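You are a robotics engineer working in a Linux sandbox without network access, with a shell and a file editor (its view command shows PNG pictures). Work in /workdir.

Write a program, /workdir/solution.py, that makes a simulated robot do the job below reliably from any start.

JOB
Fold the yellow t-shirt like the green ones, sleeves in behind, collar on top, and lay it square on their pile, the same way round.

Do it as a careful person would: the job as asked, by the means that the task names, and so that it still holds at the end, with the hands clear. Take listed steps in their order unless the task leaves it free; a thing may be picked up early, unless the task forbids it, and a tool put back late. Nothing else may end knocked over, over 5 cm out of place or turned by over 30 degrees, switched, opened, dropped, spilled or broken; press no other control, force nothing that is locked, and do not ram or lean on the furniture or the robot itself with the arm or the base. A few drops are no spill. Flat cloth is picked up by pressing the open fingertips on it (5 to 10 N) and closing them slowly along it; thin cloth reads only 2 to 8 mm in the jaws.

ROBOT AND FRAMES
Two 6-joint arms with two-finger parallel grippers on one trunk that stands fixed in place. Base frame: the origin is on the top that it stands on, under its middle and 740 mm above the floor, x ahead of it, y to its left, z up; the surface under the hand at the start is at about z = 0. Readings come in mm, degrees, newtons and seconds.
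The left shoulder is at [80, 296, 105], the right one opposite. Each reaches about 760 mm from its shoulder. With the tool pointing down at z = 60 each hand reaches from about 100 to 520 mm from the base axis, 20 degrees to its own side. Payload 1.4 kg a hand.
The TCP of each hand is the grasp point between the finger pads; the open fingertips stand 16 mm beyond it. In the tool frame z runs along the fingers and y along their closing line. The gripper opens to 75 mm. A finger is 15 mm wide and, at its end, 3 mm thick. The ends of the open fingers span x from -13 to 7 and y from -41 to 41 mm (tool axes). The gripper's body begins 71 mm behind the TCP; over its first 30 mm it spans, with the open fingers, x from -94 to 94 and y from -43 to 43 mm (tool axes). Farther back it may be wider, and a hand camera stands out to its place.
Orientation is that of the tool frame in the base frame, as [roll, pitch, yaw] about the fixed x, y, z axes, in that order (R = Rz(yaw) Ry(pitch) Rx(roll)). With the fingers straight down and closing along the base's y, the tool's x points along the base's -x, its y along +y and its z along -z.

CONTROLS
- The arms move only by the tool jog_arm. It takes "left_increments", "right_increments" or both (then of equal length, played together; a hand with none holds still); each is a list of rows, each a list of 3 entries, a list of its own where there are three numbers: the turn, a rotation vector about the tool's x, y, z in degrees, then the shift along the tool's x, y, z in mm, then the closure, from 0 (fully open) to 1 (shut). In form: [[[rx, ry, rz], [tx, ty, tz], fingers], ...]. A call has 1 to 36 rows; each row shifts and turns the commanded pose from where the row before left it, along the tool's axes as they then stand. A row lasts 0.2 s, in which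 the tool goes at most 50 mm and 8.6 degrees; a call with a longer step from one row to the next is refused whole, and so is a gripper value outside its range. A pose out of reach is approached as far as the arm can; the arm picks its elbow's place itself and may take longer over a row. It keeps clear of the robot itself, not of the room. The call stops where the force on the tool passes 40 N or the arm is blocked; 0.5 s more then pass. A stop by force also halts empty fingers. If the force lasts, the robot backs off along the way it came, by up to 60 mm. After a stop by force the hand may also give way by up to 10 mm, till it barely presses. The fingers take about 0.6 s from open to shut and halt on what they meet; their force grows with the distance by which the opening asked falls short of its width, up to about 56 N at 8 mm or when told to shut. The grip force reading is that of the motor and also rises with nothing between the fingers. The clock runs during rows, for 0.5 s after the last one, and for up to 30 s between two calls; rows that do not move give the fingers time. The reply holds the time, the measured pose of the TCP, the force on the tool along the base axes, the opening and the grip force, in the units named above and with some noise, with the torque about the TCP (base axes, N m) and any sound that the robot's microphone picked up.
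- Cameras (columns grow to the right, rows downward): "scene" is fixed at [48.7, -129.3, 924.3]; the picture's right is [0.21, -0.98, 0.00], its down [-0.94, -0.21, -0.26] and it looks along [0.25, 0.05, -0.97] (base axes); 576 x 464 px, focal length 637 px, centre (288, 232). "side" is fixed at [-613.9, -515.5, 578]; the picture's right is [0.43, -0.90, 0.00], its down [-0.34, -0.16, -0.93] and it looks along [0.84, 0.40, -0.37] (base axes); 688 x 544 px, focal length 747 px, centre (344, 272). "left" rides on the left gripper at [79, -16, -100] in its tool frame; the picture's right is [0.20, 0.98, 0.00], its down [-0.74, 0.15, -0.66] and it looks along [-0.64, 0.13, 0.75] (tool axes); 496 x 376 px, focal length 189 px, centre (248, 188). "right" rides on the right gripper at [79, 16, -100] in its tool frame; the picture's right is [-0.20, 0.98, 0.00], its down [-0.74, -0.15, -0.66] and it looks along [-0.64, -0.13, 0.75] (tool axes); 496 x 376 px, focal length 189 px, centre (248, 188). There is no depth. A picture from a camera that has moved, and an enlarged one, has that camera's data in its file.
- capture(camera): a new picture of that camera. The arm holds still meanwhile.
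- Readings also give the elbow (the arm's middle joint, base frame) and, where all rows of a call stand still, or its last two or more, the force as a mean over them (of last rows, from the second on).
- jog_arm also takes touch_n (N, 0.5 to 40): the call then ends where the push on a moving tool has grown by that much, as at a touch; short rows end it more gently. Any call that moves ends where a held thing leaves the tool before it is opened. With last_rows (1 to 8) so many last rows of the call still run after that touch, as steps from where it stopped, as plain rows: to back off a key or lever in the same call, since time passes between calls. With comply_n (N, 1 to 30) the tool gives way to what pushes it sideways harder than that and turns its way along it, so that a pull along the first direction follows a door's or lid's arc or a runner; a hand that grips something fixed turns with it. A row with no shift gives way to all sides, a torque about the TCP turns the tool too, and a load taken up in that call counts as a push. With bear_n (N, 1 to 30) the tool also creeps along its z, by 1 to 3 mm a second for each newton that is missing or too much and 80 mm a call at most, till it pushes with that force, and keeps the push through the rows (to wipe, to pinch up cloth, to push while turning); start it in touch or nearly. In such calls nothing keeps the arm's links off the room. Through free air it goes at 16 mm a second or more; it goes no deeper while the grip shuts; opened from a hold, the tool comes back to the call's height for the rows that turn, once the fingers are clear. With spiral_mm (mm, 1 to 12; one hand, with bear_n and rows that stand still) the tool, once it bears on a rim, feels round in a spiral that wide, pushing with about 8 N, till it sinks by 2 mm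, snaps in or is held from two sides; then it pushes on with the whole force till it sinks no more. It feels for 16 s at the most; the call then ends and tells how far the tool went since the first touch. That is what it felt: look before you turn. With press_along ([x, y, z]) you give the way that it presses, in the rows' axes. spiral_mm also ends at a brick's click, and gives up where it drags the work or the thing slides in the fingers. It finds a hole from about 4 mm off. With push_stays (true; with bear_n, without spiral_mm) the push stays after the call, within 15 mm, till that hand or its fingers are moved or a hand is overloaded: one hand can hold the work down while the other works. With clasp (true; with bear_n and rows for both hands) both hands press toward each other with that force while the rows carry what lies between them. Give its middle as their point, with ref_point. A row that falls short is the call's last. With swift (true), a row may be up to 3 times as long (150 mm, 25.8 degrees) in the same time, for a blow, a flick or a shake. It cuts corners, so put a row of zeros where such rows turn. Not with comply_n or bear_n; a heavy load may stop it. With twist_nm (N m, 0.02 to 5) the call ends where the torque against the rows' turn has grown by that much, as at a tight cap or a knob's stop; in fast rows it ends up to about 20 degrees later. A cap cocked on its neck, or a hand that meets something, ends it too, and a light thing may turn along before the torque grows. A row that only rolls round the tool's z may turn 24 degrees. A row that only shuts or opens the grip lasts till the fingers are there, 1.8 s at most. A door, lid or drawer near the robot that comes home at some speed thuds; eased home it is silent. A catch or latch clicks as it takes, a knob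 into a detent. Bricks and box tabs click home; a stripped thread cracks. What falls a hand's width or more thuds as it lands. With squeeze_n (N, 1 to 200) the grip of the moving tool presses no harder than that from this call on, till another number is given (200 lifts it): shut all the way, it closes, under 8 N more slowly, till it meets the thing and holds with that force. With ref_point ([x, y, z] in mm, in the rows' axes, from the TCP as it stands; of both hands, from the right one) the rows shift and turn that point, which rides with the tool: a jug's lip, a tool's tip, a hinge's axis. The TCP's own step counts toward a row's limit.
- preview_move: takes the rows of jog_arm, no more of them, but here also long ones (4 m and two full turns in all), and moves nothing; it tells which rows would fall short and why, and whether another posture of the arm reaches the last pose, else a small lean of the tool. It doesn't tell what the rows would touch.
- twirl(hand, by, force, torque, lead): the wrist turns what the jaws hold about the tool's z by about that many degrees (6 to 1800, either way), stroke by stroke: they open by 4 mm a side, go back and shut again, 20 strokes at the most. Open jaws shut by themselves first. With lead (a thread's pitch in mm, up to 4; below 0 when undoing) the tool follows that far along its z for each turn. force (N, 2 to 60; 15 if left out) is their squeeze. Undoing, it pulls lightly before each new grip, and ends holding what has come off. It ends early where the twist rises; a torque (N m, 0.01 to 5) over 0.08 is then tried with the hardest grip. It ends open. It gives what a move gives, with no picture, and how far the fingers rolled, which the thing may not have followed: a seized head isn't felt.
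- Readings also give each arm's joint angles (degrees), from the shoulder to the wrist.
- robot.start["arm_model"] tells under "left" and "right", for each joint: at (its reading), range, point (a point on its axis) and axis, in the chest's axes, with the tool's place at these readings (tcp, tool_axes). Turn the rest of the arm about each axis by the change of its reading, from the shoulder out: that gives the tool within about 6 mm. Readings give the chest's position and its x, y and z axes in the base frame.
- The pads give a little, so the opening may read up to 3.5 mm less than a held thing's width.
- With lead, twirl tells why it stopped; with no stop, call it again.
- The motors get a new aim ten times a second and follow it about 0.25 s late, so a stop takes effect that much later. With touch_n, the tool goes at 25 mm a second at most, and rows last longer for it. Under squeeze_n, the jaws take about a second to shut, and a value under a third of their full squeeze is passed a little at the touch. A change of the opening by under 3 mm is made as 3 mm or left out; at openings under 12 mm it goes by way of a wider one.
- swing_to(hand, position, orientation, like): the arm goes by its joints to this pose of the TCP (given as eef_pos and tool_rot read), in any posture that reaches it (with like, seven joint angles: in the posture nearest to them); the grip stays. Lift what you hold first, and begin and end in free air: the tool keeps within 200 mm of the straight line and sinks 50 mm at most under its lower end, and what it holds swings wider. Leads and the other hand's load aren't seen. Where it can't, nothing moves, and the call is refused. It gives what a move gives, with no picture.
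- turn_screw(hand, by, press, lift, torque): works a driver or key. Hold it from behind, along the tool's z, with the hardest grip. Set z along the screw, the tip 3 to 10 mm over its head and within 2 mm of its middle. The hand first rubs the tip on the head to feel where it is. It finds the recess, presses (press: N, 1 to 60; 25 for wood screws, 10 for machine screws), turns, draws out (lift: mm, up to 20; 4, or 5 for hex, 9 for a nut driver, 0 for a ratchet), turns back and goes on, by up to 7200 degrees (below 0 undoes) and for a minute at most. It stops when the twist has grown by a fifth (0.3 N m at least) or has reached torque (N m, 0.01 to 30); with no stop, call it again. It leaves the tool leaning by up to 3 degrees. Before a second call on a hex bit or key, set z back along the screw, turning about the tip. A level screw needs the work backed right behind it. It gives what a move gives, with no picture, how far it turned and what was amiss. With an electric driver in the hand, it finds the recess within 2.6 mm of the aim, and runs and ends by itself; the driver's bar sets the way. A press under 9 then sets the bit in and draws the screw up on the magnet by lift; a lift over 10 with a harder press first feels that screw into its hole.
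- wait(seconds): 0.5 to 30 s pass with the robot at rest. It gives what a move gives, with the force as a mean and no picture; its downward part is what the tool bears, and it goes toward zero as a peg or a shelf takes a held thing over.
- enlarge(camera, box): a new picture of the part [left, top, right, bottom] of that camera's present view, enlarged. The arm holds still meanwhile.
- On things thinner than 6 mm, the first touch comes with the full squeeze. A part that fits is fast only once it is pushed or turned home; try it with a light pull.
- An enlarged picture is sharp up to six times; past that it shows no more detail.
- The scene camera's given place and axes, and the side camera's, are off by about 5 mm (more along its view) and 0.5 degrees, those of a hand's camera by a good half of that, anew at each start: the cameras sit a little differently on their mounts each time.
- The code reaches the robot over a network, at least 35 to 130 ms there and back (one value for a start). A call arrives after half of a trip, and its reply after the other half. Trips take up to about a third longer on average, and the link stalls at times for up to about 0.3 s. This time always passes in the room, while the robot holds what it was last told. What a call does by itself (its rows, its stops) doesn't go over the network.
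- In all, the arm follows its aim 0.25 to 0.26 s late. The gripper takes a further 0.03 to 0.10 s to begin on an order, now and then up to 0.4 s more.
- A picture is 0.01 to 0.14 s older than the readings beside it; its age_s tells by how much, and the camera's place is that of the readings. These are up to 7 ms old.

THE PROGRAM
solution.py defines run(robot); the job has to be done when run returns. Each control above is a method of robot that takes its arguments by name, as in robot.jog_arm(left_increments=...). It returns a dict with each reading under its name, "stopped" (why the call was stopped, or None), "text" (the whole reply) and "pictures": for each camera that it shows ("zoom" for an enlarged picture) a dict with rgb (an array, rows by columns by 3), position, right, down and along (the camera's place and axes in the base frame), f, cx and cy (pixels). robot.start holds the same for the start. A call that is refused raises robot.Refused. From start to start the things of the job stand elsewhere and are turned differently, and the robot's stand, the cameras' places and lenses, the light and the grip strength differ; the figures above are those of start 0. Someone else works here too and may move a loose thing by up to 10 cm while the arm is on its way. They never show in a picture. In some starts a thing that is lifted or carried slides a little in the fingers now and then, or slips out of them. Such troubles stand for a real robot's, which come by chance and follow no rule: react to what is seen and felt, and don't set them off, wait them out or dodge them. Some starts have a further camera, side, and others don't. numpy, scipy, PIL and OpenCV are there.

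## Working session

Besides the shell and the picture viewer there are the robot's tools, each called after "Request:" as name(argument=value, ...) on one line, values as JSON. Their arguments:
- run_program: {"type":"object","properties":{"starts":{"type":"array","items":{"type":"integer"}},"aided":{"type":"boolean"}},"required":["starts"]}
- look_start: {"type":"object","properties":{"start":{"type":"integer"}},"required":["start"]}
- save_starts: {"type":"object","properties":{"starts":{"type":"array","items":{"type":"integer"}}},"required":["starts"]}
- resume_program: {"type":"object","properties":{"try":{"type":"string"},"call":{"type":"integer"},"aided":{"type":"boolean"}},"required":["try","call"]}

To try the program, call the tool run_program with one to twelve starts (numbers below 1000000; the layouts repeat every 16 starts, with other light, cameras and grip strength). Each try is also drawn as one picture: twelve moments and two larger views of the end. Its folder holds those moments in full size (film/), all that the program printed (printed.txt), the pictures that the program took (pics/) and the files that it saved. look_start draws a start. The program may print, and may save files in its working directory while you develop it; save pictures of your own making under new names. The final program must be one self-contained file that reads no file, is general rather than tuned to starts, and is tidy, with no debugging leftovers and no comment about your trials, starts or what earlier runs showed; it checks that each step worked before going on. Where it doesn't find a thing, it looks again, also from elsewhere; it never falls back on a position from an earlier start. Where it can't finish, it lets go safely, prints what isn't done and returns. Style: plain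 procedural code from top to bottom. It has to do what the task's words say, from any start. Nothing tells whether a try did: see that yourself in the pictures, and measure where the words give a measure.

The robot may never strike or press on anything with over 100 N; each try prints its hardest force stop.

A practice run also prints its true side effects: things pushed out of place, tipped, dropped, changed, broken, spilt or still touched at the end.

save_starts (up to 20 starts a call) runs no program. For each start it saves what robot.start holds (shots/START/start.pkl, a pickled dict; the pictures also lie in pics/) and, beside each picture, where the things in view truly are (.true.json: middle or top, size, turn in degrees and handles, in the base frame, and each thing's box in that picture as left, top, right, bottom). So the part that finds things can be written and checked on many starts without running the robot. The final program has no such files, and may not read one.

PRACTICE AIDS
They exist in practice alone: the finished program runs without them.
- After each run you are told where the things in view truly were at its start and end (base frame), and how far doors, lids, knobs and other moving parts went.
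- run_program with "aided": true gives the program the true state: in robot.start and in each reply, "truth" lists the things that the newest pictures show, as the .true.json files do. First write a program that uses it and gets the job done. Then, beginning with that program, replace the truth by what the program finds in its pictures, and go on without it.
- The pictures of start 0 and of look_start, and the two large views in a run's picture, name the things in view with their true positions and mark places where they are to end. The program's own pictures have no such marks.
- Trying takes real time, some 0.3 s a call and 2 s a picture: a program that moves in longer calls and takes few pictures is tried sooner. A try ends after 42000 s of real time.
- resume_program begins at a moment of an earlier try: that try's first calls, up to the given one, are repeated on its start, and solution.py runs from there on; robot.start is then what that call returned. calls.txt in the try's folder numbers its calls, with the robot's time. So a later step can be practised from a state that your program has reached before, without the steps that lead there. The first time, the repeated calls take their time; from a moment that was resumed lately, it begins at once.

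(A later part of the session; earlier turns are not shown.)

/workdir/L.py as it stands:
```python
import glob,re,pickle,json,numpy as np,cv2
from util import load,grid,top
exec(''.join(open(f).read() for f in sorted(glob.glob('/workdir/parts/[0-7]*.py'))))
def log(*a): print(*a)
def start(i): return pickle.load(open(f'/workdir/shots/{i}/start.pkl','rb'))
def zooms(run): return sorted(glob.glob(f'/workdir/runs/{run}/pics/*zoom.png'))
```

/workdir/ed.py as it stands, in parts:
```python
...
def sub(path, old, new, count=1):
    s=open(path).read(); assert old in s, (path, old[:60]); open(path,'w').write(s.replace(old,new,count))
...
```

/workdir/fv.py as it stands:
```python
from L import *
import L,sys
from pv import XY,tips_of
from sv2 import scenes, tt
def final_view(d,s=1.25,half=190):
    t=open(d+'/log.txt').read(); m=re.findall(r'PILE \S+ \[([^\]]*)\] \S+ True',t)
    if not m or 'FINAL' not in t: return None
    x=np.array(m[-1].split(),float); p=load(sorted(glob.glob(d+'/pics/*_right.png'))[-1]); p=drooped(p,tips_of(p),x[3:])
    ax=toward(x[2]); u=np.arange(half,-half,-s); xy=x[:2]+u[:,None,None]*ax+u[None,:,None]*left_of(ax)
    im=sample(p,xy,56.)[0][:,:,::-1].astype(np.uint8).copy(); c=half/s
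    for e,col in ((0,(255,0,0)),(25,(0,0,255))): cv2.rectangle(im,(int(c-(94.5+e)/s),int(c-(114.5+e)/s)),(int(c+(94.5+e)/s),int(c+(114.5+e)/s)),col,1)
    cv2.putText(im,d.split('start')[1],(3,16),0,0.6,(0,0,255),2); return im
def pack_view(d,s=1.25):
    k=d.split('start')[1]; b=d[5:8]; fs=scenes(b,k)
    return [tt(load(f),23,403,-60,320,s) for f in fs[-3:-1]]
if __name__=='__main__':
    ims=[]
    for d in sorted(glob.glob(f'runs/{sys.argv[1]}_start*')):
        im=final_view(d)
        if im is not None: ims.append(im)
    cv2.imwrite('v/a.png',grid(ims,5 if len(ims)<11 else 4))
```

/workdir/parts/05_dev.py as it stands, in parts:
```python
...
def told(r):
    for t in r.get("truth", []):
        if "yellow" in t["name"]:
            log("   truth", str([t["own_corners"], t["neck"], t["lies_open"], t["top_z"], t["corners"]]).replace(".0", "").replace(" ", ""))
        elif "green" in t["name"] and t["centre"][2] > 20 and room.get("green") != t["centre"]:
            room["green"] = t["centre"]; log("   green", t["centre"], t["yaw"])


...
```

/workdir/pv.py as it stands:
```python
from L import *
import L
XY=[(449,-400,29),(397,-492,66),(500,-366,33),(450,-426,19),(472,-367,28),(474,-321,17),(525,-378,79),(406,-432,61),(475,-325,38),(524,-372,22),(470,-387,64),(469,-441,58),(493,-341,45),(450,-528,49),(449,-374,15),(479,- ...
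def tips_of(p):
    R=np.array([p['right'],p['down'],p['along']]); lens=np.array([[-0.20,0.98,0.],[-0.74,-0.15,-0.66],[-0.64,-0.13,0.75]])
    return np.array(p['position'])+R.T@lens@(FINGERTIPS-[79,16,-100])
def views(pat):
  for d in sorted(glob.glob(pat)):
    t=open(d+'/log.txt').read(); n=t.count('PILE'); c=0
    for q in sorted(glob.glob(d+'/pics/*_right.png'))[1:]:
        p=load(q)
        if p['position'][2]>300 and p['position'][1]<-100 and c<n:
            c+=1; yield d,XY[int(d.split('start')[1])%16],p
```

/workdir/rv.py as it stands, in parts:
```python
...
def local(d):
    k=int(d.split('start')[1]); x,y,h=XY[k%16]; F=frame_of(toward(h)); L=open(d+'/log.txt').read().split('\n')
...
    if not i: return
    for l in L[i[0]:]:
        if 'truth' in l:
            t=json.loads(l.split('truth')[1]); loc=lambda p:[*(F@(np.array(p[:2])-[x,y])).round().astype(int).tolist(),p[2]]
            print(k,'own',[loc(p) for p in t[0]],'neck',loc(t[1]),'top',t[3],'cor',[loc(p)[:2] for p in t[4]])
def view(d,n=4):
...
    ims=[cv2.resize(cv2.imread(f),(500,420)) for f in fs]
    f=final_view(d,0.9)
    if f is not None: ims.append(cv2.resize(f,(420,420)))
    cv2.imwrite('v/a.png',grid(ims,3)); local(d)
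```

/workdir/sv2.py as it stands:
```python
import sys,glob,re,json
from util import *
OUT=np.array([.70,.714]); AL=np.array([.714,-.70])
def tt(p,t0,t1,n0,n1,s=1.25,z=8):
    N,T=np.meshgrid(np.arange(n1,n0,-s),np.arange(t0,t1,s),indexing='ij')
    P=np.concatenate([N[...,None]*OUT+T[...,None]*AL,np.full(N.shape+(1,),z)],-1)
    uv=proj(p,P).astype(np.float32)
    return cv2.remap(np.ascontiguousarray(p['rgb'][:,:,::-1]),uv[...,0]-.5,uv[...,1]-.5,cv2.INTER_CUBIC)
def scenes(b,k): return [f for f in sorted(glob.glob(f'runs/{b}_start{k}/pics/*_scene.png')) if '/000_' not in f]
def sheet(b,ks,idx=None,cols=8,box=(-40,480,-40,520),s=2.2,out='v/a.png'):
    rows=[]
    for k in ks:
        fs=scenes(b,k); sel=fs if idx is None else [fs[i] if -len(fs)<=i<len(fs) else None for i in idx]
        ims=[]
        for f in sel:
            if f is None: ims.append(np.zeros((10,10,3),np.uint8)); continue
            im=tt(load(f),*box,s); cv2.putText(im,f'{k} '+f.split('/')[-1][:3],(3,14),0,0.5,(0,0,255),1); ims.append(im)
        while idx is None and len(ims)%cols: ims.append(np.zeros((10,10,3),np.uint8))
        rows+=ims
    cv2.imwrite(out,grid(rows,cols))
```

```bash
cd /workdir && cat parts/50_spread.py parts/60_fold.py parts/80_job.py; cat x_res.py; cat t.py rv.py
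```

```text
# ---------------------------------------------------------------- spreading the shirt out
# The shirt is laid face down between the robot and the wall, with its hem toward the wall.

OUT = room["wall"][0][:2]
ALONG = -left_of(OUT)
MIDDLE, HEM, HEM_SPAN = 213.0, 430.0, 282.0
PATIENCE = 900.0


def spot(along, out):
    return along * ALONG + out * OUT


def scene_picture(robot):
    reply = robot.capture(camera="scene")
    told(reply)  # DEV
    return remounted(reply["pictures"]["scene"], room["scene error"])


def look(robot):
    """The yellow shirt as it lies; if the scene camera misses it, the right hand's camera looks round."""
    shirt = shirt_in(scene_picture(robot))
    if shirt is None:
        let_go(robot)
        shirt = shirt_in(scene_picture(robot))
    for along in (MIDDLE, MIDDLE + 250.0, MIDDLE - 200.0):
        if shirt is None:
            shirt = shirt_in(look_from(robot, view_of(spot(along, 200.0))))
    if shirt is None:
        raise Unfinished("the yellow t-shirt can't be seen")
    return shirt


def face_up(shirt):
    return len(shirt["print"]) * CELL ** 2 > 300.0


def end_of(shirt, way):
    """The shirt's farthest end in a direction."""
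    return shirt["outline"][np.argmax(shirt["outline"] @ way)]


def far_end(shirt, hold):
    """Of the ends that lie far from where the shirt was drawn to, the one most to the left."""
    distances = np.linalg.norm(shirt["outline"] - hold, axis=1)
    ends = shirt["outline"][(distances == ndimage.maximum_filter1d(distances, 21, mode="wrap")) & (distances > 0.78 * distances.max())]
    return ends[np.argmax(ends @ left_of(shirt["points"].mean(0) - hold))]


def open_hem(shirt):
    """The hem's corners (hand -> corner) and the way from them to the collar, if the hem lies open; else None."""
    found = []
    for turn in np.arange(-180.0, 180.0, 20.0):
        a, b = (end_of(shirt, toward(heading(OUT) + turn + k)) for k in (39.0, -39.0))
        if not 255.0 < np.linalg.norm(b - a) < 345.0:
            continue
        axis = -left_of(unit(b - a))
        uneven = np.abs(edges_along(shirt["points"], 0.5 * (a + b), -left_of(axis), np.arange(-110.0, 111.0, 10.0))[:, 0])
        askew = np.abs(edges_along(shirt["points"], 0.5 * (a + b), axis, [50.0, 90.0, 130.0]) - [-153.0, 153.0])
        if (uneven < 35.0).all() and (askew < 45.0).all():
            cost = uneven.mean() + 0.5 * askew.mean() + 0.1 * min(abs(turn), 90.0)
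            found.append((cost, dict(zip(SIDE, sorted((a, b), key=lambda p: -p[1]))), axis))
    return min(found, key=lambda f: f[0])[1:] if found and shirt["area"] > 80000.0 else None


def lies_flat(shirt, least_width):
    """The body's frame if the shirt lies spread out and face down where it can be folded, else None."""
    if shirt["area"] < 400.0 * least_width or face_up(shirt):
        return None
    body = body_frame(shirt, -OUT)
    widths = np.diff(edges_along(shirt["points"], body["hem"], body["axis"], np.arange(40.0, 230.0, 20.0)))
    log("  flat", round(shirt["area"] / 1e3), round(body["width"]), round(body["length"]), np.abs(widths - body["width"]).max().round(), (body["hem"] @ np.array([ALONG, OUT]).T).round(), round(heading(-body["axis"])))  # DEV
    in_place = abs(body["hem"] @ ALONG - MIDDLE) < 30.0 and abs(body["hem"] @ OUT - HEM) < 28.0 and -body["axis"] @ OUT > 0.985
    whole = least_width < body["width"] < 340.0 and 405.0 < body["length"] < 450.0 and (np.abs(widths - body["width"]) < 24.0).all()
    return body if in_place and whole else None


def take_ends(robot, shirt, ends):
    """Pinches the shirt just inside ends of it (hand -> end). False if a hand gets no hold."""
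    inward = {h: unit(shirt["points"][np.linalg.norm(shirt["points"] - end, axis=1) < 60.0].mean(0) - end) for h, end in ends.items()}
    wishes = {h: (end + 22.0 * inward[h], heading(inward[h]), 90.0, None) for h, end in ends.items()}
    return take_hold(robot, grips_for(wishes), inward) is not None


def take_loose_end(robot, shirt):
    """Pinches the loose end that lies over a heap at its deepest notch: lightly, and deeper if the hand stays empty."""
    sides = spatial.ConvexHull(shirt["outline"]).equations
    depths = -(shirt["outline"] @ sides[:, :2].T + sides[:, 2])
    notch = np.argmax(depths.min(1))
    inward = -sides[np.argmin(depths[notch]), :2]
    xy = shirt["outline"][notch] + 19.0 * inward
    for z in (18.0, 12.0, 6.0):
        grips = grips_for({"right": (xy, facing("right", xy) + 90.0, 45.0, None)}, z)
        if grips and pinch(robot, grips, {"right": inward}, gap=45.0, clear=60.0, press=False) and holds("right"):
            return True
        let_go(robot, gap=40.0, hands=["right"], stay=True)
    return False


def draw_out(robot):
    """Hangs the shirt from the right hand and lays it down long, so that its far end lies before the left hand."""
    ways = [(aim["right"][:2], max(aim["right"][2], 120.0)), (spot(235.0, 174.0), 420.0), (spot(172.0, 253.0), 510.0),
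            (spot(95.0, 360.0), 490.0), (spot(371.0, -21.0), 25.0)]
    return carry(robot, {"right": [held_at("right", xy, z) for xy, z in ways]}, 260.0)


def take_lowest_end(robot, shirt):
    """Draws a crumpled shirt out by any end that the right hand gets hold of, and takes the end that hung lowest."""
    ends = (end_of(shirt, toward(heading(ALONG) + turn)) for turn in (0.0, 60.0, -60.0, 120.0, 180.0))
    if not any(take_ends(robot, shirt, {"right": end}) for end in ends) or not draw_out(robot):
        return False
    hold = aim["right"][:2]
    let_go(robot)
    shirt = look(robot)
    return take_ends(robot, shirt, {"right": far_end(shirt, hold)})


def span():
    return np.linalg.norm(measured("left")[:2] - measured("right")[:2])


def abreast(width, *places):
    """Routes that keep the hands side by side, a width apart, through places (way out from the robot, height)."""
    return {h: [held_at(h, spot(MIDDLE - 0.5 * s * width, out), z) for out, z in places] for h, s in SIDE.items()}


def lay_by_ends(robot, shirt, ends):
    """Takes ends of the shirt (hand -> end), hangs it taut between the hands and lays it down toward the robot."""
    if not take_ends(robot, shirt, ends):
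        return
    width = np.clip(span() - 20.0, 220.0, 410.0)
    if not carry(robot, abreast(width, (275.0, 300.0), (400.0, 380.0), (420.0, 360.0)), 240.0, rest=2):
        return
    lag = width - span()
    while width < 400.0 and width - span() < lag + 16.0:
        width += 20.0
        if not carry(robot, abreast(width, (420.0, 360.0)), 120.0):
            return
        log("  widen", round(width), round(span()))  # DEV
    width = min(width, span() + lag)
    routes = abreast(width, (395.0, 340.0))
    if carry(robot, {h: routes[h] + end for h, end in abreast(width - 20.0, (115.0, 22.0)).items()}, 260.0):
        let_go(robot)


def lay_by_hem(robot, corners, axis):
    """Hangs the shirt from its hem's corners (hand -> corner) and lays it down away from the robot."""
    inward = {h: unit(unit(corners[OTHER[h]] - corners[h]) + axis) for h in SIDE}
    held = take_hold(robot, grips_for({h: (corners[h] + 22.0 * inward[h], heading(axis), 90.0, None) for h in SIDE}), inward)
    if held is None:
        return
    routes = abreast(HEM_SPAN, (250.0, 400.0), (75.0, 480.0))
    if not carry(robot, {h: [held_at(h, aim[h][:2] + 20.0 * axis, 80.0)] + routes[h] for h in SIDE}, 260.0, rest=2):
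        return
    routes = abreast(HEM_SPAN, (HEM - 420.0, 450.0), (HEM - 36.0, 48.0), (HEM - 16.0, 12.0))
    for hand, route in routes.items():
        hold = held[hand][0]
        for pose in route[1:]:
            pose[2] += hold[2] + max(droop_of(hand, pose) - droop_of(hand, hold), 0.0)
    if carry(robot, routes, 260.0):
        let_go(robot, {hand: 8.0 * OUT for hand in SIDE})


def next_ends(shirt, laid_by_hem):
    """The two ends by which a shirt that lies partly open is to be hung next."""
    ends = {h: end_of(shirt, -s * ALONG - 0.4 * OUT) for h, s in SIDE.items()}
    if not laid_by_hem:
        apex = end_of(shirt, OUT)
        return {**ends, "left" if apex @ ALONG < MIDDLE else "right": apex}
    return {"left": end_of(shirt, OUT - ALONG), "right": ends["left"]} if face_up(shirt) else ends


def spread_out(robot, heaped):
    """Brings the shirt to lie flat and face down. Returns how it is seen and its body's frame."""
    lays = []
    while last["time"] < PATIENCE:
        shirt = look(robot)
        body = lies_flat(shirt, 298.0 if lays.count("hem") < 2 else 285.0)
        log("LOOK", last["time"], "area", round(shirt["area"] / 1e3), "print", len(shirt["print"]), lays)  # DEV
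        if body:
            return shirt, body
        hem, laid_by_hem = open_hem(shirt), lays[-1:] == ["hem"]
        if hem and lays[-2:] != ["hem", "hem"] and not (laid_by_hem and face_up(shirt)):
            lays.append("hem")
            lay_by_hem(robot, *hem)
        elif 0 < lays.count("ends") < 4 and shirt["area"] > 50000.0:
            lays.append("ends")
            lay_by_ends(robot, shirt, next_ends(shirt, laid_by_hem))
        elif (heaped and take_loose_end(robot, shirt) or take_lowest_end(robot, shirt)) and draw_out(robot):
            lays = ["ends"]
            shirt = look(robot)
            lay_by_ends(robot, shirt, {"left": far_end(shirt, aim["right"][:2])})
        heaped = False
        let_go(robot)
    raise Unfinished("the t-shirt would not spread out flat")


# ---------------------------------------------------------------- folding
# The sides are folded in a little farther at the hem, so that the lower half stays hidden behind the upper.

SHORT = 20.0


def crease_at(stations):
    """How far from the body's middle line the sides are folded."""
    return np.interp(stations, [0.0, 385.0], [78.0, 85.0])


def places_on(body, stations, offsets):
    """Places at stations along the body's middle line and offsets to the left of it."""
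    return body["hem"] + np.stack(np.broadcast_arrays(stations, offsets), -1) @ frame_of(body["axis"])


def side_edge(shirt, body, side, stations):
    """How far from the body's middle line the cloth ends on one side (1 left of the axis, -1 right)."""
    return np.nan_to_num(side * edges_along(shirt["points"], body["hem"], body["axis"], stations)[:, int(side > 0)])


def hem_edge(shirt, body, offset):
    """The station at which the cloth begins, at an offset to the left of the body's middle line."""
    starts = edges_along(shirt["points"], body["hem"], -left_of(body["axis"]), np.array([-6.0, 0.0, 6.0]) - offset)[:, 0]
    return np.median(np.nan_to_num(starts))


def near_hem(shirt, body, side):
    """The place on one side's edge that lies a finger's width from the hem: its station and its offset."""
    offset = side_edge(shirt, body, side, [28.0])[0]
    station = np.clip(hem_edge(shirt, body, side * (offset - 20.0)) + 18.0, 5.0, 60.0)
    return station, side_edge(shirt, body, side, [station])[0]


def on_sleeve(shirt, body, side):
    """The place on one sleeve's edge by which it takes the shoulder along: its station and its offset."""
    stations = np.arange(280.0, 345.0, 5.0)
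    offsets = side_edge(shirt, body, side, stations)
    near_mast = np.maximum(118.0 - np.linalg.norm(places_on(body, stations, side * (offsets - 10.0)), axis=1), 0.0)
    best = np.argmax(offsets + 0.6 * stations - 5.0 * near_mast)
    return stations[best], offsets[best]


def draw_to_crease(robot, hands, crease, out, near):
    """Draws a held flap on until its fold lies on the crease's places; each hand minds the places this near to it."""
    for first in (True, False):
        shirt = shirt_in(scene_picture(robot), least=0.05)
        past = reach_past(shirt, crease, out) if shirt else np.full(len(crease), np.nan)
        more = {}
        for hand in hands:
            mine = np.isfinite(past) & (np.abs((crease - aim[hand][:2]) @ left_of(out)) < near)
            more[hand] = np.clip(2.0 * np.median(past[mine]), -8.0, 60.0) if mine.sum() > 3 else SHORT * first
        log("  past", last["time"], np.nan_to_num(past[::2], nan=99).round().astype(int).tolist(), np.round(list(more.values())))  # DEV
        if first or max(more.values()) > 8.0:
            if not carry(robot, {h: [changed(aim[h], aim[h][:2] - more[h] * out, aim[h][2] - 8.0 * first)] for h in hands}, 80.0):
                return False
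    return True


def to_fold_in(shirt, body, side):
    """The places on one side's edge by which it has to be folded in: hand -> (station, offset)."""
    stations = np.arange(15.0, body["length"] - 30.0, 5.0)
    offsets = side_edge(shirt, body, side, stations)
    excess = offsets - crease_at(stations)
    log("STRIP", last["time"], side, offsets[::4].round().astype(int).tolist(), excess.max().round())  # DEV
    if np.percentile(excess, 30.0) > 40.0:
        return {"left": near_hem(shirt, body, side), "right": on_sleeve(shirt, body, side)}
    k = np.argmax(excess)
    return {"left" if stations[k] < 200.0 else "right": (stations[k], offsets[k])} if excess[k] > 18.0 else {}


def fold_in(robot, body, side, places):
    """Folds one side's edge in over the back. places: hand -> (station, offset) on that edge."""
    out = side * left_of(body["axis"])
    wishes = {h: (places_on(body, station, side * (offset - 20.0)), heading(out), 30.0, None) for h, (station, offset) in places.items()}
    held = take_hold(robot, grips_for(wishes), {hand: -out for hand in places}, depth=20.0)
    if held is None:
        return
    routes = {}
    for hand, (station, offset) in places.items():
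        hold, depth = held[hand]
        beyond = offset - crease_at(station)
        step = max(2.0 * (beyond - depth) - SHORT * (1.0 if station < 200.0 else 1.8), beyond + 10.0)
        routes[hand] = arc(hand, hold, -step * out, 18.0 if station < 200.0 else 22.0, 0.42, 30.0)
    stations = np.arange(20.0, 380.0, 10.0)
    if carry(robot, routes, 140.0) and draw_to_crease(robot, places, places_on(body, stations, side * crease_at(stations)), out, 110.0):
        let_go(robot, {hand: -18.0 * out for hand in places}, gap=20.0)


def fold_sides(robot, shirt, body):
    """Folds both sides with their sleeves in behind. Returns the strip as it is seen, or None if it is not straight."""
    for folds_left in range(5, -1, -1):
        side, places = max(((side, to_fold_in(shirt, body, side)) for side in (-1.0, 1.0)), key=lambda wish: len(wish[1]))
        if not places or not folds_left:
            break
        fold_in(robot, body, side, places)
        shirt = look(robot)
    stations = np.arange(200.0, 370.0, 10.0)
    width = np.median(side_edge(shirt, body, -1.0, stations) + side_edge(shirt, body, 1.0, stations))
    return shirt if not places and width > FOLDED[1] - 36.0 else None


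def fold_hem_up(robot, strip, body):
    """Folds the strip's lower part up over its back."""
    axis, across = body["axis"], left_of(body["axis"])
    stations = np.arange(250.0, 370.0, 10.0)
    chest = 0.5 * np.median(side_edge(strip, body, 1.0, stations) - side_edge(strip, body, -1.0, stations))
    crease = np.percentile((strip["points"] - body["hem"]) @ axis, 99.5) - FOLDED[0]
    (_, left_edge), (station, right_edge) = near_hem(strip, body, -1.0), near_hem(strip, body, 1.0)
    start = hem_edge(strip, body, 20.0 - left_edge)
    places = {"left": places_on(body, start + 22.0, 20.0 - left_edge), "right": places_on(body, station, right_edge - 22.0)}
    log("HALF", last["time"], round(chest), round(crease), round(start), round(left_edge), round(station), round(right_edge))  # DEV
    wishes = {h: (places[h], heading(way), 15.0, places[h] + 320.0 * axis) for h, way in (("left", axis), ("right", across))}
    held = take_hold(robot, grips_for(wishes), {"left": axis, "right": -across}, depth=22.0)
    if held is None:
        return
    routes = {}
    for hand, begin, spread in (("left", start + held["left"][1], -4.0), ("right", station, 9.0)):
        step = (2.0 * (crease - begin) - 3.0 * SHORT) * axis + (chest - 0.5 * (right_edge - left_edge) + spread) * across
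        routes[hand] = arc(hand, held[hand][0], step, 38.0, 0.4, 20.0)
    routes = next((r for r in (leaned_apart(routes, gap) for gap in (40.0, 55.0, 70.0)) if can_follow(robot, r)), leaned_apart(routes))
    if carry(robot, routes, 170.0) and draw_to_crease(robot, SIDE, places_on(body, crease, np.arange(-66.0, 67.0, 6.0)), -axis, 55.0):
        show("  half")  # DEV
        let_go(robot, {"left": 16.0 * axis, "right": 14.0 * across + 4.0 * axis}, gap=20.0)


def fold_up(robot, shirt, body):
    """Folds the flat shirt. Returns how it is seen then and its box, or None if it has not come out neat."""
    shirt = fold_sides(robot, shirt, body)
    if shirt is None:
        return None
    for _ in range(2):
        fold_hem_up(robot, shirt, body)
        shirt = look(robot)
        box = box_of(shirt, body["axis"])
        boxed(box)  # DEV
        if box["size"][0] < body["length"] - 30.0:
            break
    neat = (np.abs(box["size"] - FOLDED + [2.0, 8.0]) < [28.0, 26.0]).all() and box["fill"] > 0.88 and box["out"] < 20.0
    return (shirt, box) if neat or room["lenient"] else None


# ---------------------------------------------------------------- the job

def get_ready(robot):
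    """Takes in how the arms and the cameras stand, and clears the view of the table."""
    last.update(robot.start)
    for hand in SIDE:
        aim[hand] = measured(hand)
    pictures = robot.start["pictures"]
    room["scene error"] = scene_error(pictures["scene"])
    axes, picture = axes_of("right", aim["right"])[0], pictures["right"]
    room["right lens"] = {**picture, "position": (np.asarray(picture["position"], float) - aim["right"][:3]) @ axes,
                          **{k: np.asarray(picture[k], float) @ axes for k in ("right", "down", "along")}}
    let_go(robot)


def do_job(robot):
    """Spreads, folds and stacks the shirt; begins again from the table while the result is not neat."""
    get_ready(robot)
    room["lenient"] = True  # DEV
    fault, heaped = "the t-shirt is not folded", True
    while last["time"] < PATIENCE:
        folded = fold_up(robot, *spread_out(robot, heaped))
        heaped = False
        if folded is None:
            log("BAD FOLD"); return  # DEV
            continue
        pile = find_pile(robot)
        turn_onto_pile(robot, *folded, pile)
        shirt = shirt_on(robot, pile)
        fault = fault_of(shirt, pile)
        log("FAULT", fault); return  # DEV
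        if fault is None:
            return
        if shirt and last["time"] < PATIENCE - 250.0:
            take_off(robot, shirt, pile)
        elif shirt:
            break
        let_go(robot)
    raise Unfinished(fault)


def run(robot):
    try:
        do_job(robot)
        print("The t-shirt lies folded on the pile.")
    except Unfinished as why:
        log("UNFINISHED", why)  # DEV
        print("Not done:", why)
    let_go(robot)


CAP = 9999.0
def peek(robot):
    p = 0.5 * (aim["left"][:3] + aim["right"][:3]); p[2] = max(p[2] - 110, 60)
    cam = "side" if room.get("side") else None
    if cam:
        u, z = project(room["side"], p); r = 230 * room["side"]["f"] / z
        told(robot.enlarge(camera="side", box=[int(max(0, u[0] - r)), int(max(0, u[1] - r)), int(min(688, u[0] + r)), int(min(544, u[1] + r))]))
    robot.capture(camera="right")


def begin(robot):
    last.update(robot.wait(seconds=0.5))
    for hand in SIDE:
        anchor(robot, hand)
    room["lenient"] = True
    room["scene error"] = scene_error(robot.capture(camera="scene")["pictures"]["scene"])
    try: room["side"] = robot.capture(camera="side")["pictures"]["side"]
    except Exception: pass
    axes, picture = axes_of("right", aim["right"])[0], robot.capture(camera="right")["pictures"]["right"]
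    room["right lens"] = {**picture, "position": (np.asarray(picture["position"], float) - aim["right"][:3]) @ axes,
                          **{k: np.asarray(picture[k], float) @ axes for k in ("right", "down", "along")}}


def run(robot):
    begin(robot)
    shirt = look(robot)
    if shirt["area"] > 100000:
        folded = fold_up(robot, shirt, body_frame(shirt, -OUT))
    else:
        folded = shirt, box_of(shirt, -OUT)
    pile = find_pile(robot)
    turn_onto_pile(robot, *folded, pile)
    look_from(robot, changed(holding("right", pile["middle"] - 130 * left_of(pile["axis"]), 190, pile["axis"], 0, 60), closure=0.8))
    log("FAULT", fault_of(shirt_on(robot, pile), pile))
    let_go(robot)
from mock import *
import sys,time
PILE+= [[493,-341,-45],[450,-528,-41],[449,-374,-75],[479,-364,-40]]
def S(run,k): return load(sorted(glob.glob(f'/workdir/runs/{run}/pics/*zoom.png'))[k])
def poly_pic(m,pts):
    from util import proj
    p=dict(m.start['pictures']['scene']); p={k:(np.array(v) if k in('position','right','down','along') else v) for k,v in p.items()}
    q0=m.g['remounted'](p,m.g['room']['scene error']); im=np.full(p['rgb'].shape,(215,180,130),np.uint8); cv2.fillPoly(im,[proj(q0,[[*q,0] for q in pts]).astype(np.int32)],(200,170,70)); p['rgb']=im; return p
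def green_pic(m,p,i,yellow=False):
    from util import proj
    p={k:(np.array(v) if k in('position','right','down','along') else v) for k,v in p.items()}
    H=m.g['HALF_TOP']; o=np.vstack([H,(H*[1,-1])[::-1]]); d=m.g['toward'](PILE[i][2]+90); F=np.array([d,[-d[1],d[0]]]); im=np.full(p['rgb'].shape,(215,180,130),np.uint8)
    for q,c in ((o,(200,170,70) if yellow else (120,160,120)),(np.array([[-30,-30],[-30,30],[-70,30],[-70,-30]]),(50,70,120))):
        cv2.fillPoly(im,[proj(p,np.c_[q@F+PILE[i][:2],np.full(len(q),40)]).astype(np.int32)],c)
    p['rgb']=im; return p
class M(Mock):
    def capture(s,camera):
        r=dict(s.r); g=s.g
        if camera=='scene':
            import inspect; st=inspect.stack(); names=[f.function for f in st]; j=[16,17,18,19,21,22,24,26][s.i%8]
            loc=lambda n: st[names.index(n)].frame.f_locals
            if 'spread_out' in names:
                k=s.k; s.k+=1; fs=sorted(glob.glob(f'/workdir/runs/018_start{j}/pics/*_scene.png'))
                p=g['remounted'](load(fs[min(k,3)+1]),g['scene_error'](load(fs[0]))-g['room']['scene error']); s.flat=p; s.n=0
            elif 'fold_up' in names:
                b=loc('fold_up')['body']; P=lambda l: poly_pic(s,[b['hem']+b['axis']*v+g['left_of'](b['axis'])*u for v,u in l])
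                if 'fold_sides' in names:
                    e=8*('draw_to_crease' in names)
                    p=P(((0,155),(0,-78-e),(420,-85-e),(420,100),(370,190),(290,200),(270,155))) if s.n==0 else P(((0,78+e),(0,-78),(420,-85),(420,85+e)))
                    s.n+=not e
                else: p=P(((194-8*('draw_to_crease' in names),85),(194-8*('draw_to_crease' in names),-85),(420,-88),(420,88)))
            else: p=s.start['pictures']['scene']
        elif camera=='right' and s.r['right_eef_pos'][2]>100: p=green_pic(s,hand_pic(s,camera),s.i,'tow' in open('log.txt').read())
        else: p=hand_pic(s,camera)
        r['pictures']={camera:p}; return r
    def enlarge(s,camera,box): return dict(s.r)
def go(i):
    os.makedirs(f'/tmp/m{i}',exist_ok=True); os.chdir(f'/tmp/m{i}'); open('log.txt','w').close()
    g={}; exec(compile(open('/workdir/solution.py').read(),'solution.py','exec'),g); m=M(i); m.g=g; m.i=i; m.k=0; t=time.time(); g['run'](m); print('==',i,'T',m.r['time'],'cpu',round(time.time()-t,1)); return open('log.txt').read()
if __name__=='__main__':
    for i in sys.argv[2:]:
        print('\n'.join(l[:190] for l in go(int(i)).split('\n') if any(k in l for k in sys.argv[1].split(','))))
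from L import *
import sys,json
from pv import XY
from fv import final_view
from sv2 import scenes,tt
def local(d):
    k=int(d.split('start')[1]); x,y,h=XY[k%16]; F=frame_of(toward(h)); L=open(d+'/log.txt').read().split('\n')
    i=[j for j,l in enumerate(L) if 'hung' in l]
    if not i: return
    for l in L[i[0]:]:
        if 'truth' in l:
            t=json.loads(l.split('truth')[1]); loc=lambda p:[*(F@(np.array(p[:2])-[x,y])).round().astype(int).tolist(),p[2]]
            print(k,'own',[loc(p) for p in t[0]],'neck',loc(t[1]),'top',t[3],'cor',[loc(p)[:2] for p in t[4]])
def view(d,n=4):
    fs=sorted(glob.glob(d+'/pics/*zoom.png'))[-n:]+sorted(glob.glob(d+'/pics/*right.png'))[-5:]
    ims=[cv2.resize(cv2.imread(f),(500,420)) for f in fs]
    f=final_view(d,0.9)
    if f is not None: ims.append(cv2.resize(f,(420,420)))
    cv2.imwrite('v/a.png',grid(ims,3)); local(d)
```

```bash
cd /workdir && cat parts/*.py x_res.py > solution.py && python -c "import ast;ast.parse(open('solution.py').read())"
```

```text
(no output)
```

Request:
resume_program(try="019_start32", call=74, aided=true)

```text
start 32: the program ran to its end; ended at 169 s after 38 calls; force stops 0; side effects: none; picture: runs/022_start32/film.png
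truly, at the start (base frame, mm): yellow stamped t-shirt middle [228.0, -173.0, 30.0], its own corners (two of the hem, then the upper outer ends) [[195.0, -189.0, 2.0], [161.0, -141.0, 2.0], [174.0, -181.0, 23.0], [252.0, -148.0, 2.0]], the middle of its top edge [207.0, -104.0, 2.0], 21% lying open; folded green t-shirt middle [449.0, -400.0, 31.0], turned -61.0 degrees; folded green t-shirt middle [455.0, -392.0, 10.0], turned -63.0 degrees
truly, at the end (base frame, mm): yellow stamped t-shirt middle [448.0, -402.0, 58.0], its own corners (two of the hem, then the upper outer ends) [[503.0, -354.0, 54.0], [538.0, -437.0, 51.0], [472.0, -437.0, 63.0], [444.0, -318.0, 54.0]], the middle of its top edge [551.0, -338.0, 37.0], 28% lying open; folded green t-shirt middle [449.0, -400.0, 31.0], turned -61.0 degrees; folded green t-shirt middle [455.0, -392.0, 10.0], turned -63.0 degrees
```

```bash
cd /workdir && grep -v truth runs/022_start32/log.txt | cut -c1-260 && python - <<E
from rv import *
view('runs/022_start32',3)
E
```

```text
   green [449.0, -400.0, 31.0] -61.0
PILE 129.9 [ 453.4 -408.4   29.9   -3.1    0.3   13.2] 2.7 True
  corner [9. 5.]
  hover 136.5 l [266,72,30,13,0,-3] e[-8,5,4] gap 40.9 r [361,-46,35,-2,29,86] e[-5,-3,9] gap 41.5
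  edge left 3.5 [276.  62.  11.]
  edge right 12.5 [367. -42.  13.]
  edge right 6.5 [374. -36.  13.]
  pinch 141.9 l [271,54,9,17,2,-2] e[12,0,17] gap 7.8 r [361,-39,11,3,33,90] e[5,14,19] gap 3.7
  holds {'left': np.float64(-108.89849481358806), 'right': np.float64(-104.74592728502415)} [(np.float64(24.5), np.float64(65.5603414147883)), (np.float64(27.5), np.float64(-63.72993661930845))]
TURN 0.0 30 1 [[207, 2, 265, 48, 12, -10], [306, -96, 265, 72, 56, 158], [531, -278, 275, 96, 12, -1], [605, -394, 265, 72, 64, 148], [336, -390, 70, 76, -28, 64], [409, -506, 70, 12, 52, 27]]
  preview []
  hung 147.3 l [522,-282,270,94,11,-2] e[-10,-4,-5] gap 3.4 r [600,-385,269,71,63,146] e[-5,10,4] gap 3.4
  turned 150.8 l [397,-357,106,91,-38,47] e[12,5,3] gap 3.1 r [463,-474,95,25,58,48] e[5,4,-7] gap 2.8
  laid 152.4 l [340,-392,73,80,-28,64] e[17,3,3] gap 3.1 r [409,-506,66,13,54,31] e[5,4,-4] gap 2.8
  tow [1. 3.] [ 408. -506.   66.]
BOX 165.6 [ 461. -413.] 35 [229. 207.] 0.96 13
FINAL [ 5. -8.] 5 [229. 207.]
FAULT NoneTraceback (most recent call last):
  File "<stdin>", line 2, in <module>
  File "/workdir/rv.py", line 19, in view
    cv2.imwrite('v/a.png',grid(ims,3)); local(d)
                                        ~~~~~^^^
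  File "/workdir/rv.py", line 12, in local
    t=json.loads(l.split('truth')[1]); loc=lambda p:[*(F@(np.array(p[:2])-[x,y])).round().astype(int).tolist(),p[2]]
    return _default_decoder.decode(s)
           ~~~~~~~~~~~~~~~~~~~~~~~^^^
    obj, end = self.raw_decode(s, idx=_w(s, 0).end())
               ~~~~~~~~~~~~~~~^^^^^^^^^^^^^^^^^^^^^^^
    obj, end = self.scan_once(s, idx)
               ~~~~~~~~~~~~~~^^^^^^^^
json.decoder.JSONDecodeError: Expecting ',' delimiter: line 1 column 78 (char 77)
```

View /workdir/v/a.png

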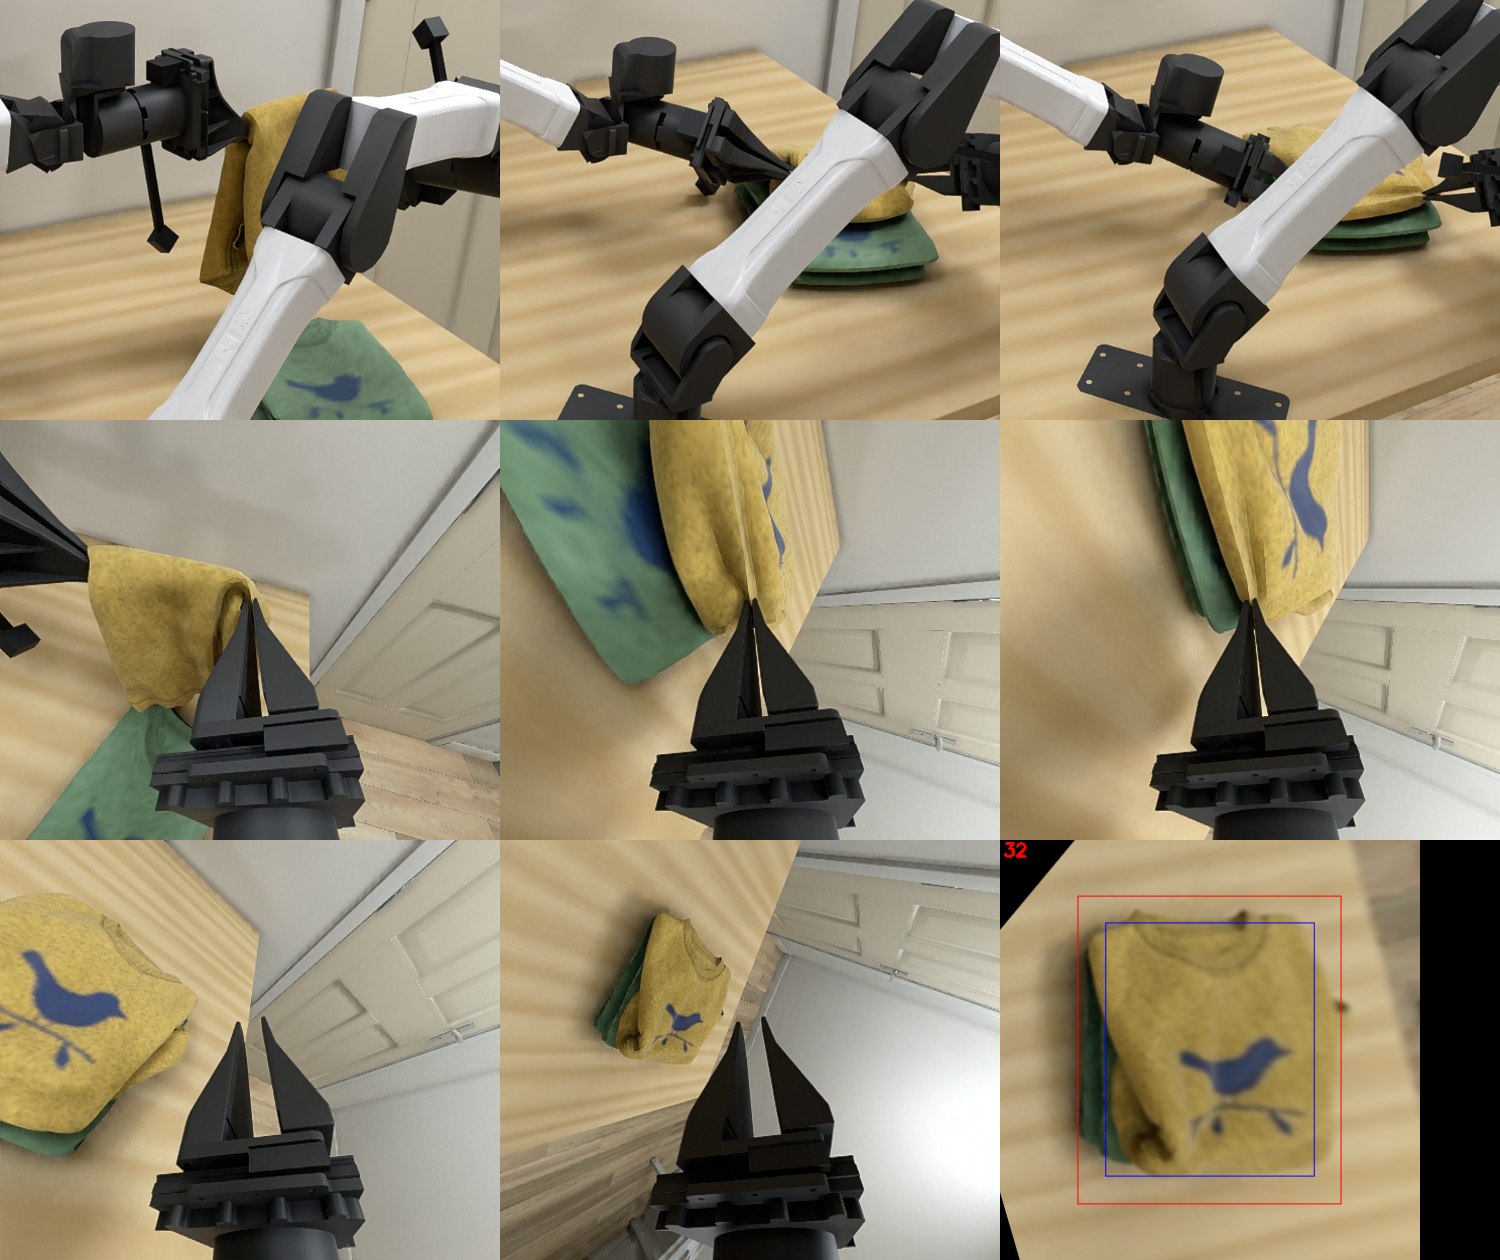

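```bash
cd /workdir && python - <<E
from ed import *
sub('parts/05_dev.py','''str([t["own_corners"], t["neck"], t["lies_open"], t["top_z"], t["corners"]]).replace(".0", "").replace(" ", "")''','''str([t["own_corners"], t["neck"], t["lies_open"], t["top_z"], t["corners"]]).replace(".0,", ",").replace(".0]", "]").replace(" ", "")''')
sub('rv.py',"t=json.loads(l.split('truth')[1])","t=json.loads(__import__('re').sub(r',0(\d)',r',0.0\1',l.split('truth')[1]))".replace('\x01','\\\\1'))
E
grep -n "json.loads" rv.py; python - <<E
from rv import *
local('runs/022_start32')
import glob
print(sorted(glob.glob('runs/022_start32/film/*')))
E
cat fv.py
```

```text
12:            t=json.loads(__import__('re').sub(r',0(\d)',r',0.0\1',l.split('truth')[1])); loc=lambda p:[*(F@(np.array(p[:2])-[x,y])).round().astype(int).tolist(),p[2]]
32 own [[129, 16, 97], [123, -63, 89], [163, -28, 187], [110, 60, 126]] neck [182, 12, 59] top 288 cor [[71, 52], [108, -71], [190, -63], [144, 95]]
32 own [[100, 7, 47], [70, -76, 43], [34, -48, 63], [78, 62, 45]] neck [139, -24, 3] top 109 cor [[-45, -73], [150, -96], [145, 74], [-43, 65]]
32 own [[70, 14, 57], [60, -76, 52], [2, -44, 62], [35, 73, 55]] neck [118, 5, 38] top 84 cor [[-85, -85], [124, -80], [100, 102], [-100, 65]]
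32 own [[70, 14, 55], [59, -75, 52], [1, -44, 62], [35, 74, 54]] neck [119, 4, 38] top 91 cor [[-86, -85], [122, -83], [100, 102], [-100, 67]]
32 own [[70, 14, 54], [60, -76, 51], [2, -44, 63], [35, 74, 54]] neck [119, 5, 37] top 91 cor [[-88, -80], [123, -82], [101, 103], [-100, 67]]
32 own [[70, 14, 54], [60, -76, 51], [2, -44, 63], [35, 74, 54]] neck [119, 5, 37] top 91 cor [[-88, -80], [123, -82], [101, 103], [-100, 67]]
['runs/022_start32/film/00_123s.png', 'runs/022_start32/film/01_124s.png', 'runs/022_start32/film/02_126s.png', 'runs/022_start32/film/03_126s.png', 'runs/022_start32/film/04_127s.png', 'runs/022_start32/film/05_136s.png', 'runs/022_start32/film/06_147s.png', 'runs/022_start32/film/07_158s.png', 'runs/022_start32/film/08_158s.png', 'runs/022_start32/film/09_158s.png', 'runs/022_start32/film/10_169s.png', 'runs/022_start32/film/11_169s.png']
from L import *
import L,sys
from pv import XY,tips_of
from sv2 import scenes, tt
def final_view(d,s=1.25,half=190):
    t=open(d+'/log.txt').read(); m=re.findall(r'PILE \S+ \[([^\]]*)\] \S+ True',t)
    if not m or 'FINAL' not in t: return None
    x=np.array(m[-1].split(),float); p=load(sorted(glob.glob(d+'/pics/*_right.png'))[-1]); p=drooped(p,tips_of(p),x[3:])
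    ax=toward(x[2]); u=np.arange(half,-half,-s); xy=x[:2]+u[:,None,None]*ax+u[None,:,None]*left_of(ax)
    im=sample(p,xy,56.)[0][:,:,::-1].astype(np.uint8).copy(); c=half/s
    for e,col in ((0,(255,0,0)),(25,(0,0,255))): cv2.rectangle(im,(int(c-(94.5+e)/s),int(c-(114.5+e)/s)),(int(c+(94.5+e)/s),int(c+(114.5+e)/s)),col,1)
    cv2.putText(im,d.split('start')[1],(3,16),0,0.6,(0,0,255),2); return im
def pack_view(d,s=1.25):
    k=d.split('start')[1]; b=d[5:8]; fs=scenes(b,k)
    return [tt(load(f),23,403,-60,320,s) for f in fs[-3:-1]]
if __name__=='__main__':
    ims=[]
    for d in sorted(glob.glob(f'runs/{sys.argv[1]}_start*')):
        im=final_view(d)
        if im is not None: ims.append(im)
    cv2.imwrite('v/a.png',grid(ims,5 if len(ims)<11 else 4))<stdin>:3: SyntaxWarning: invalid escape sequence '\d'
```

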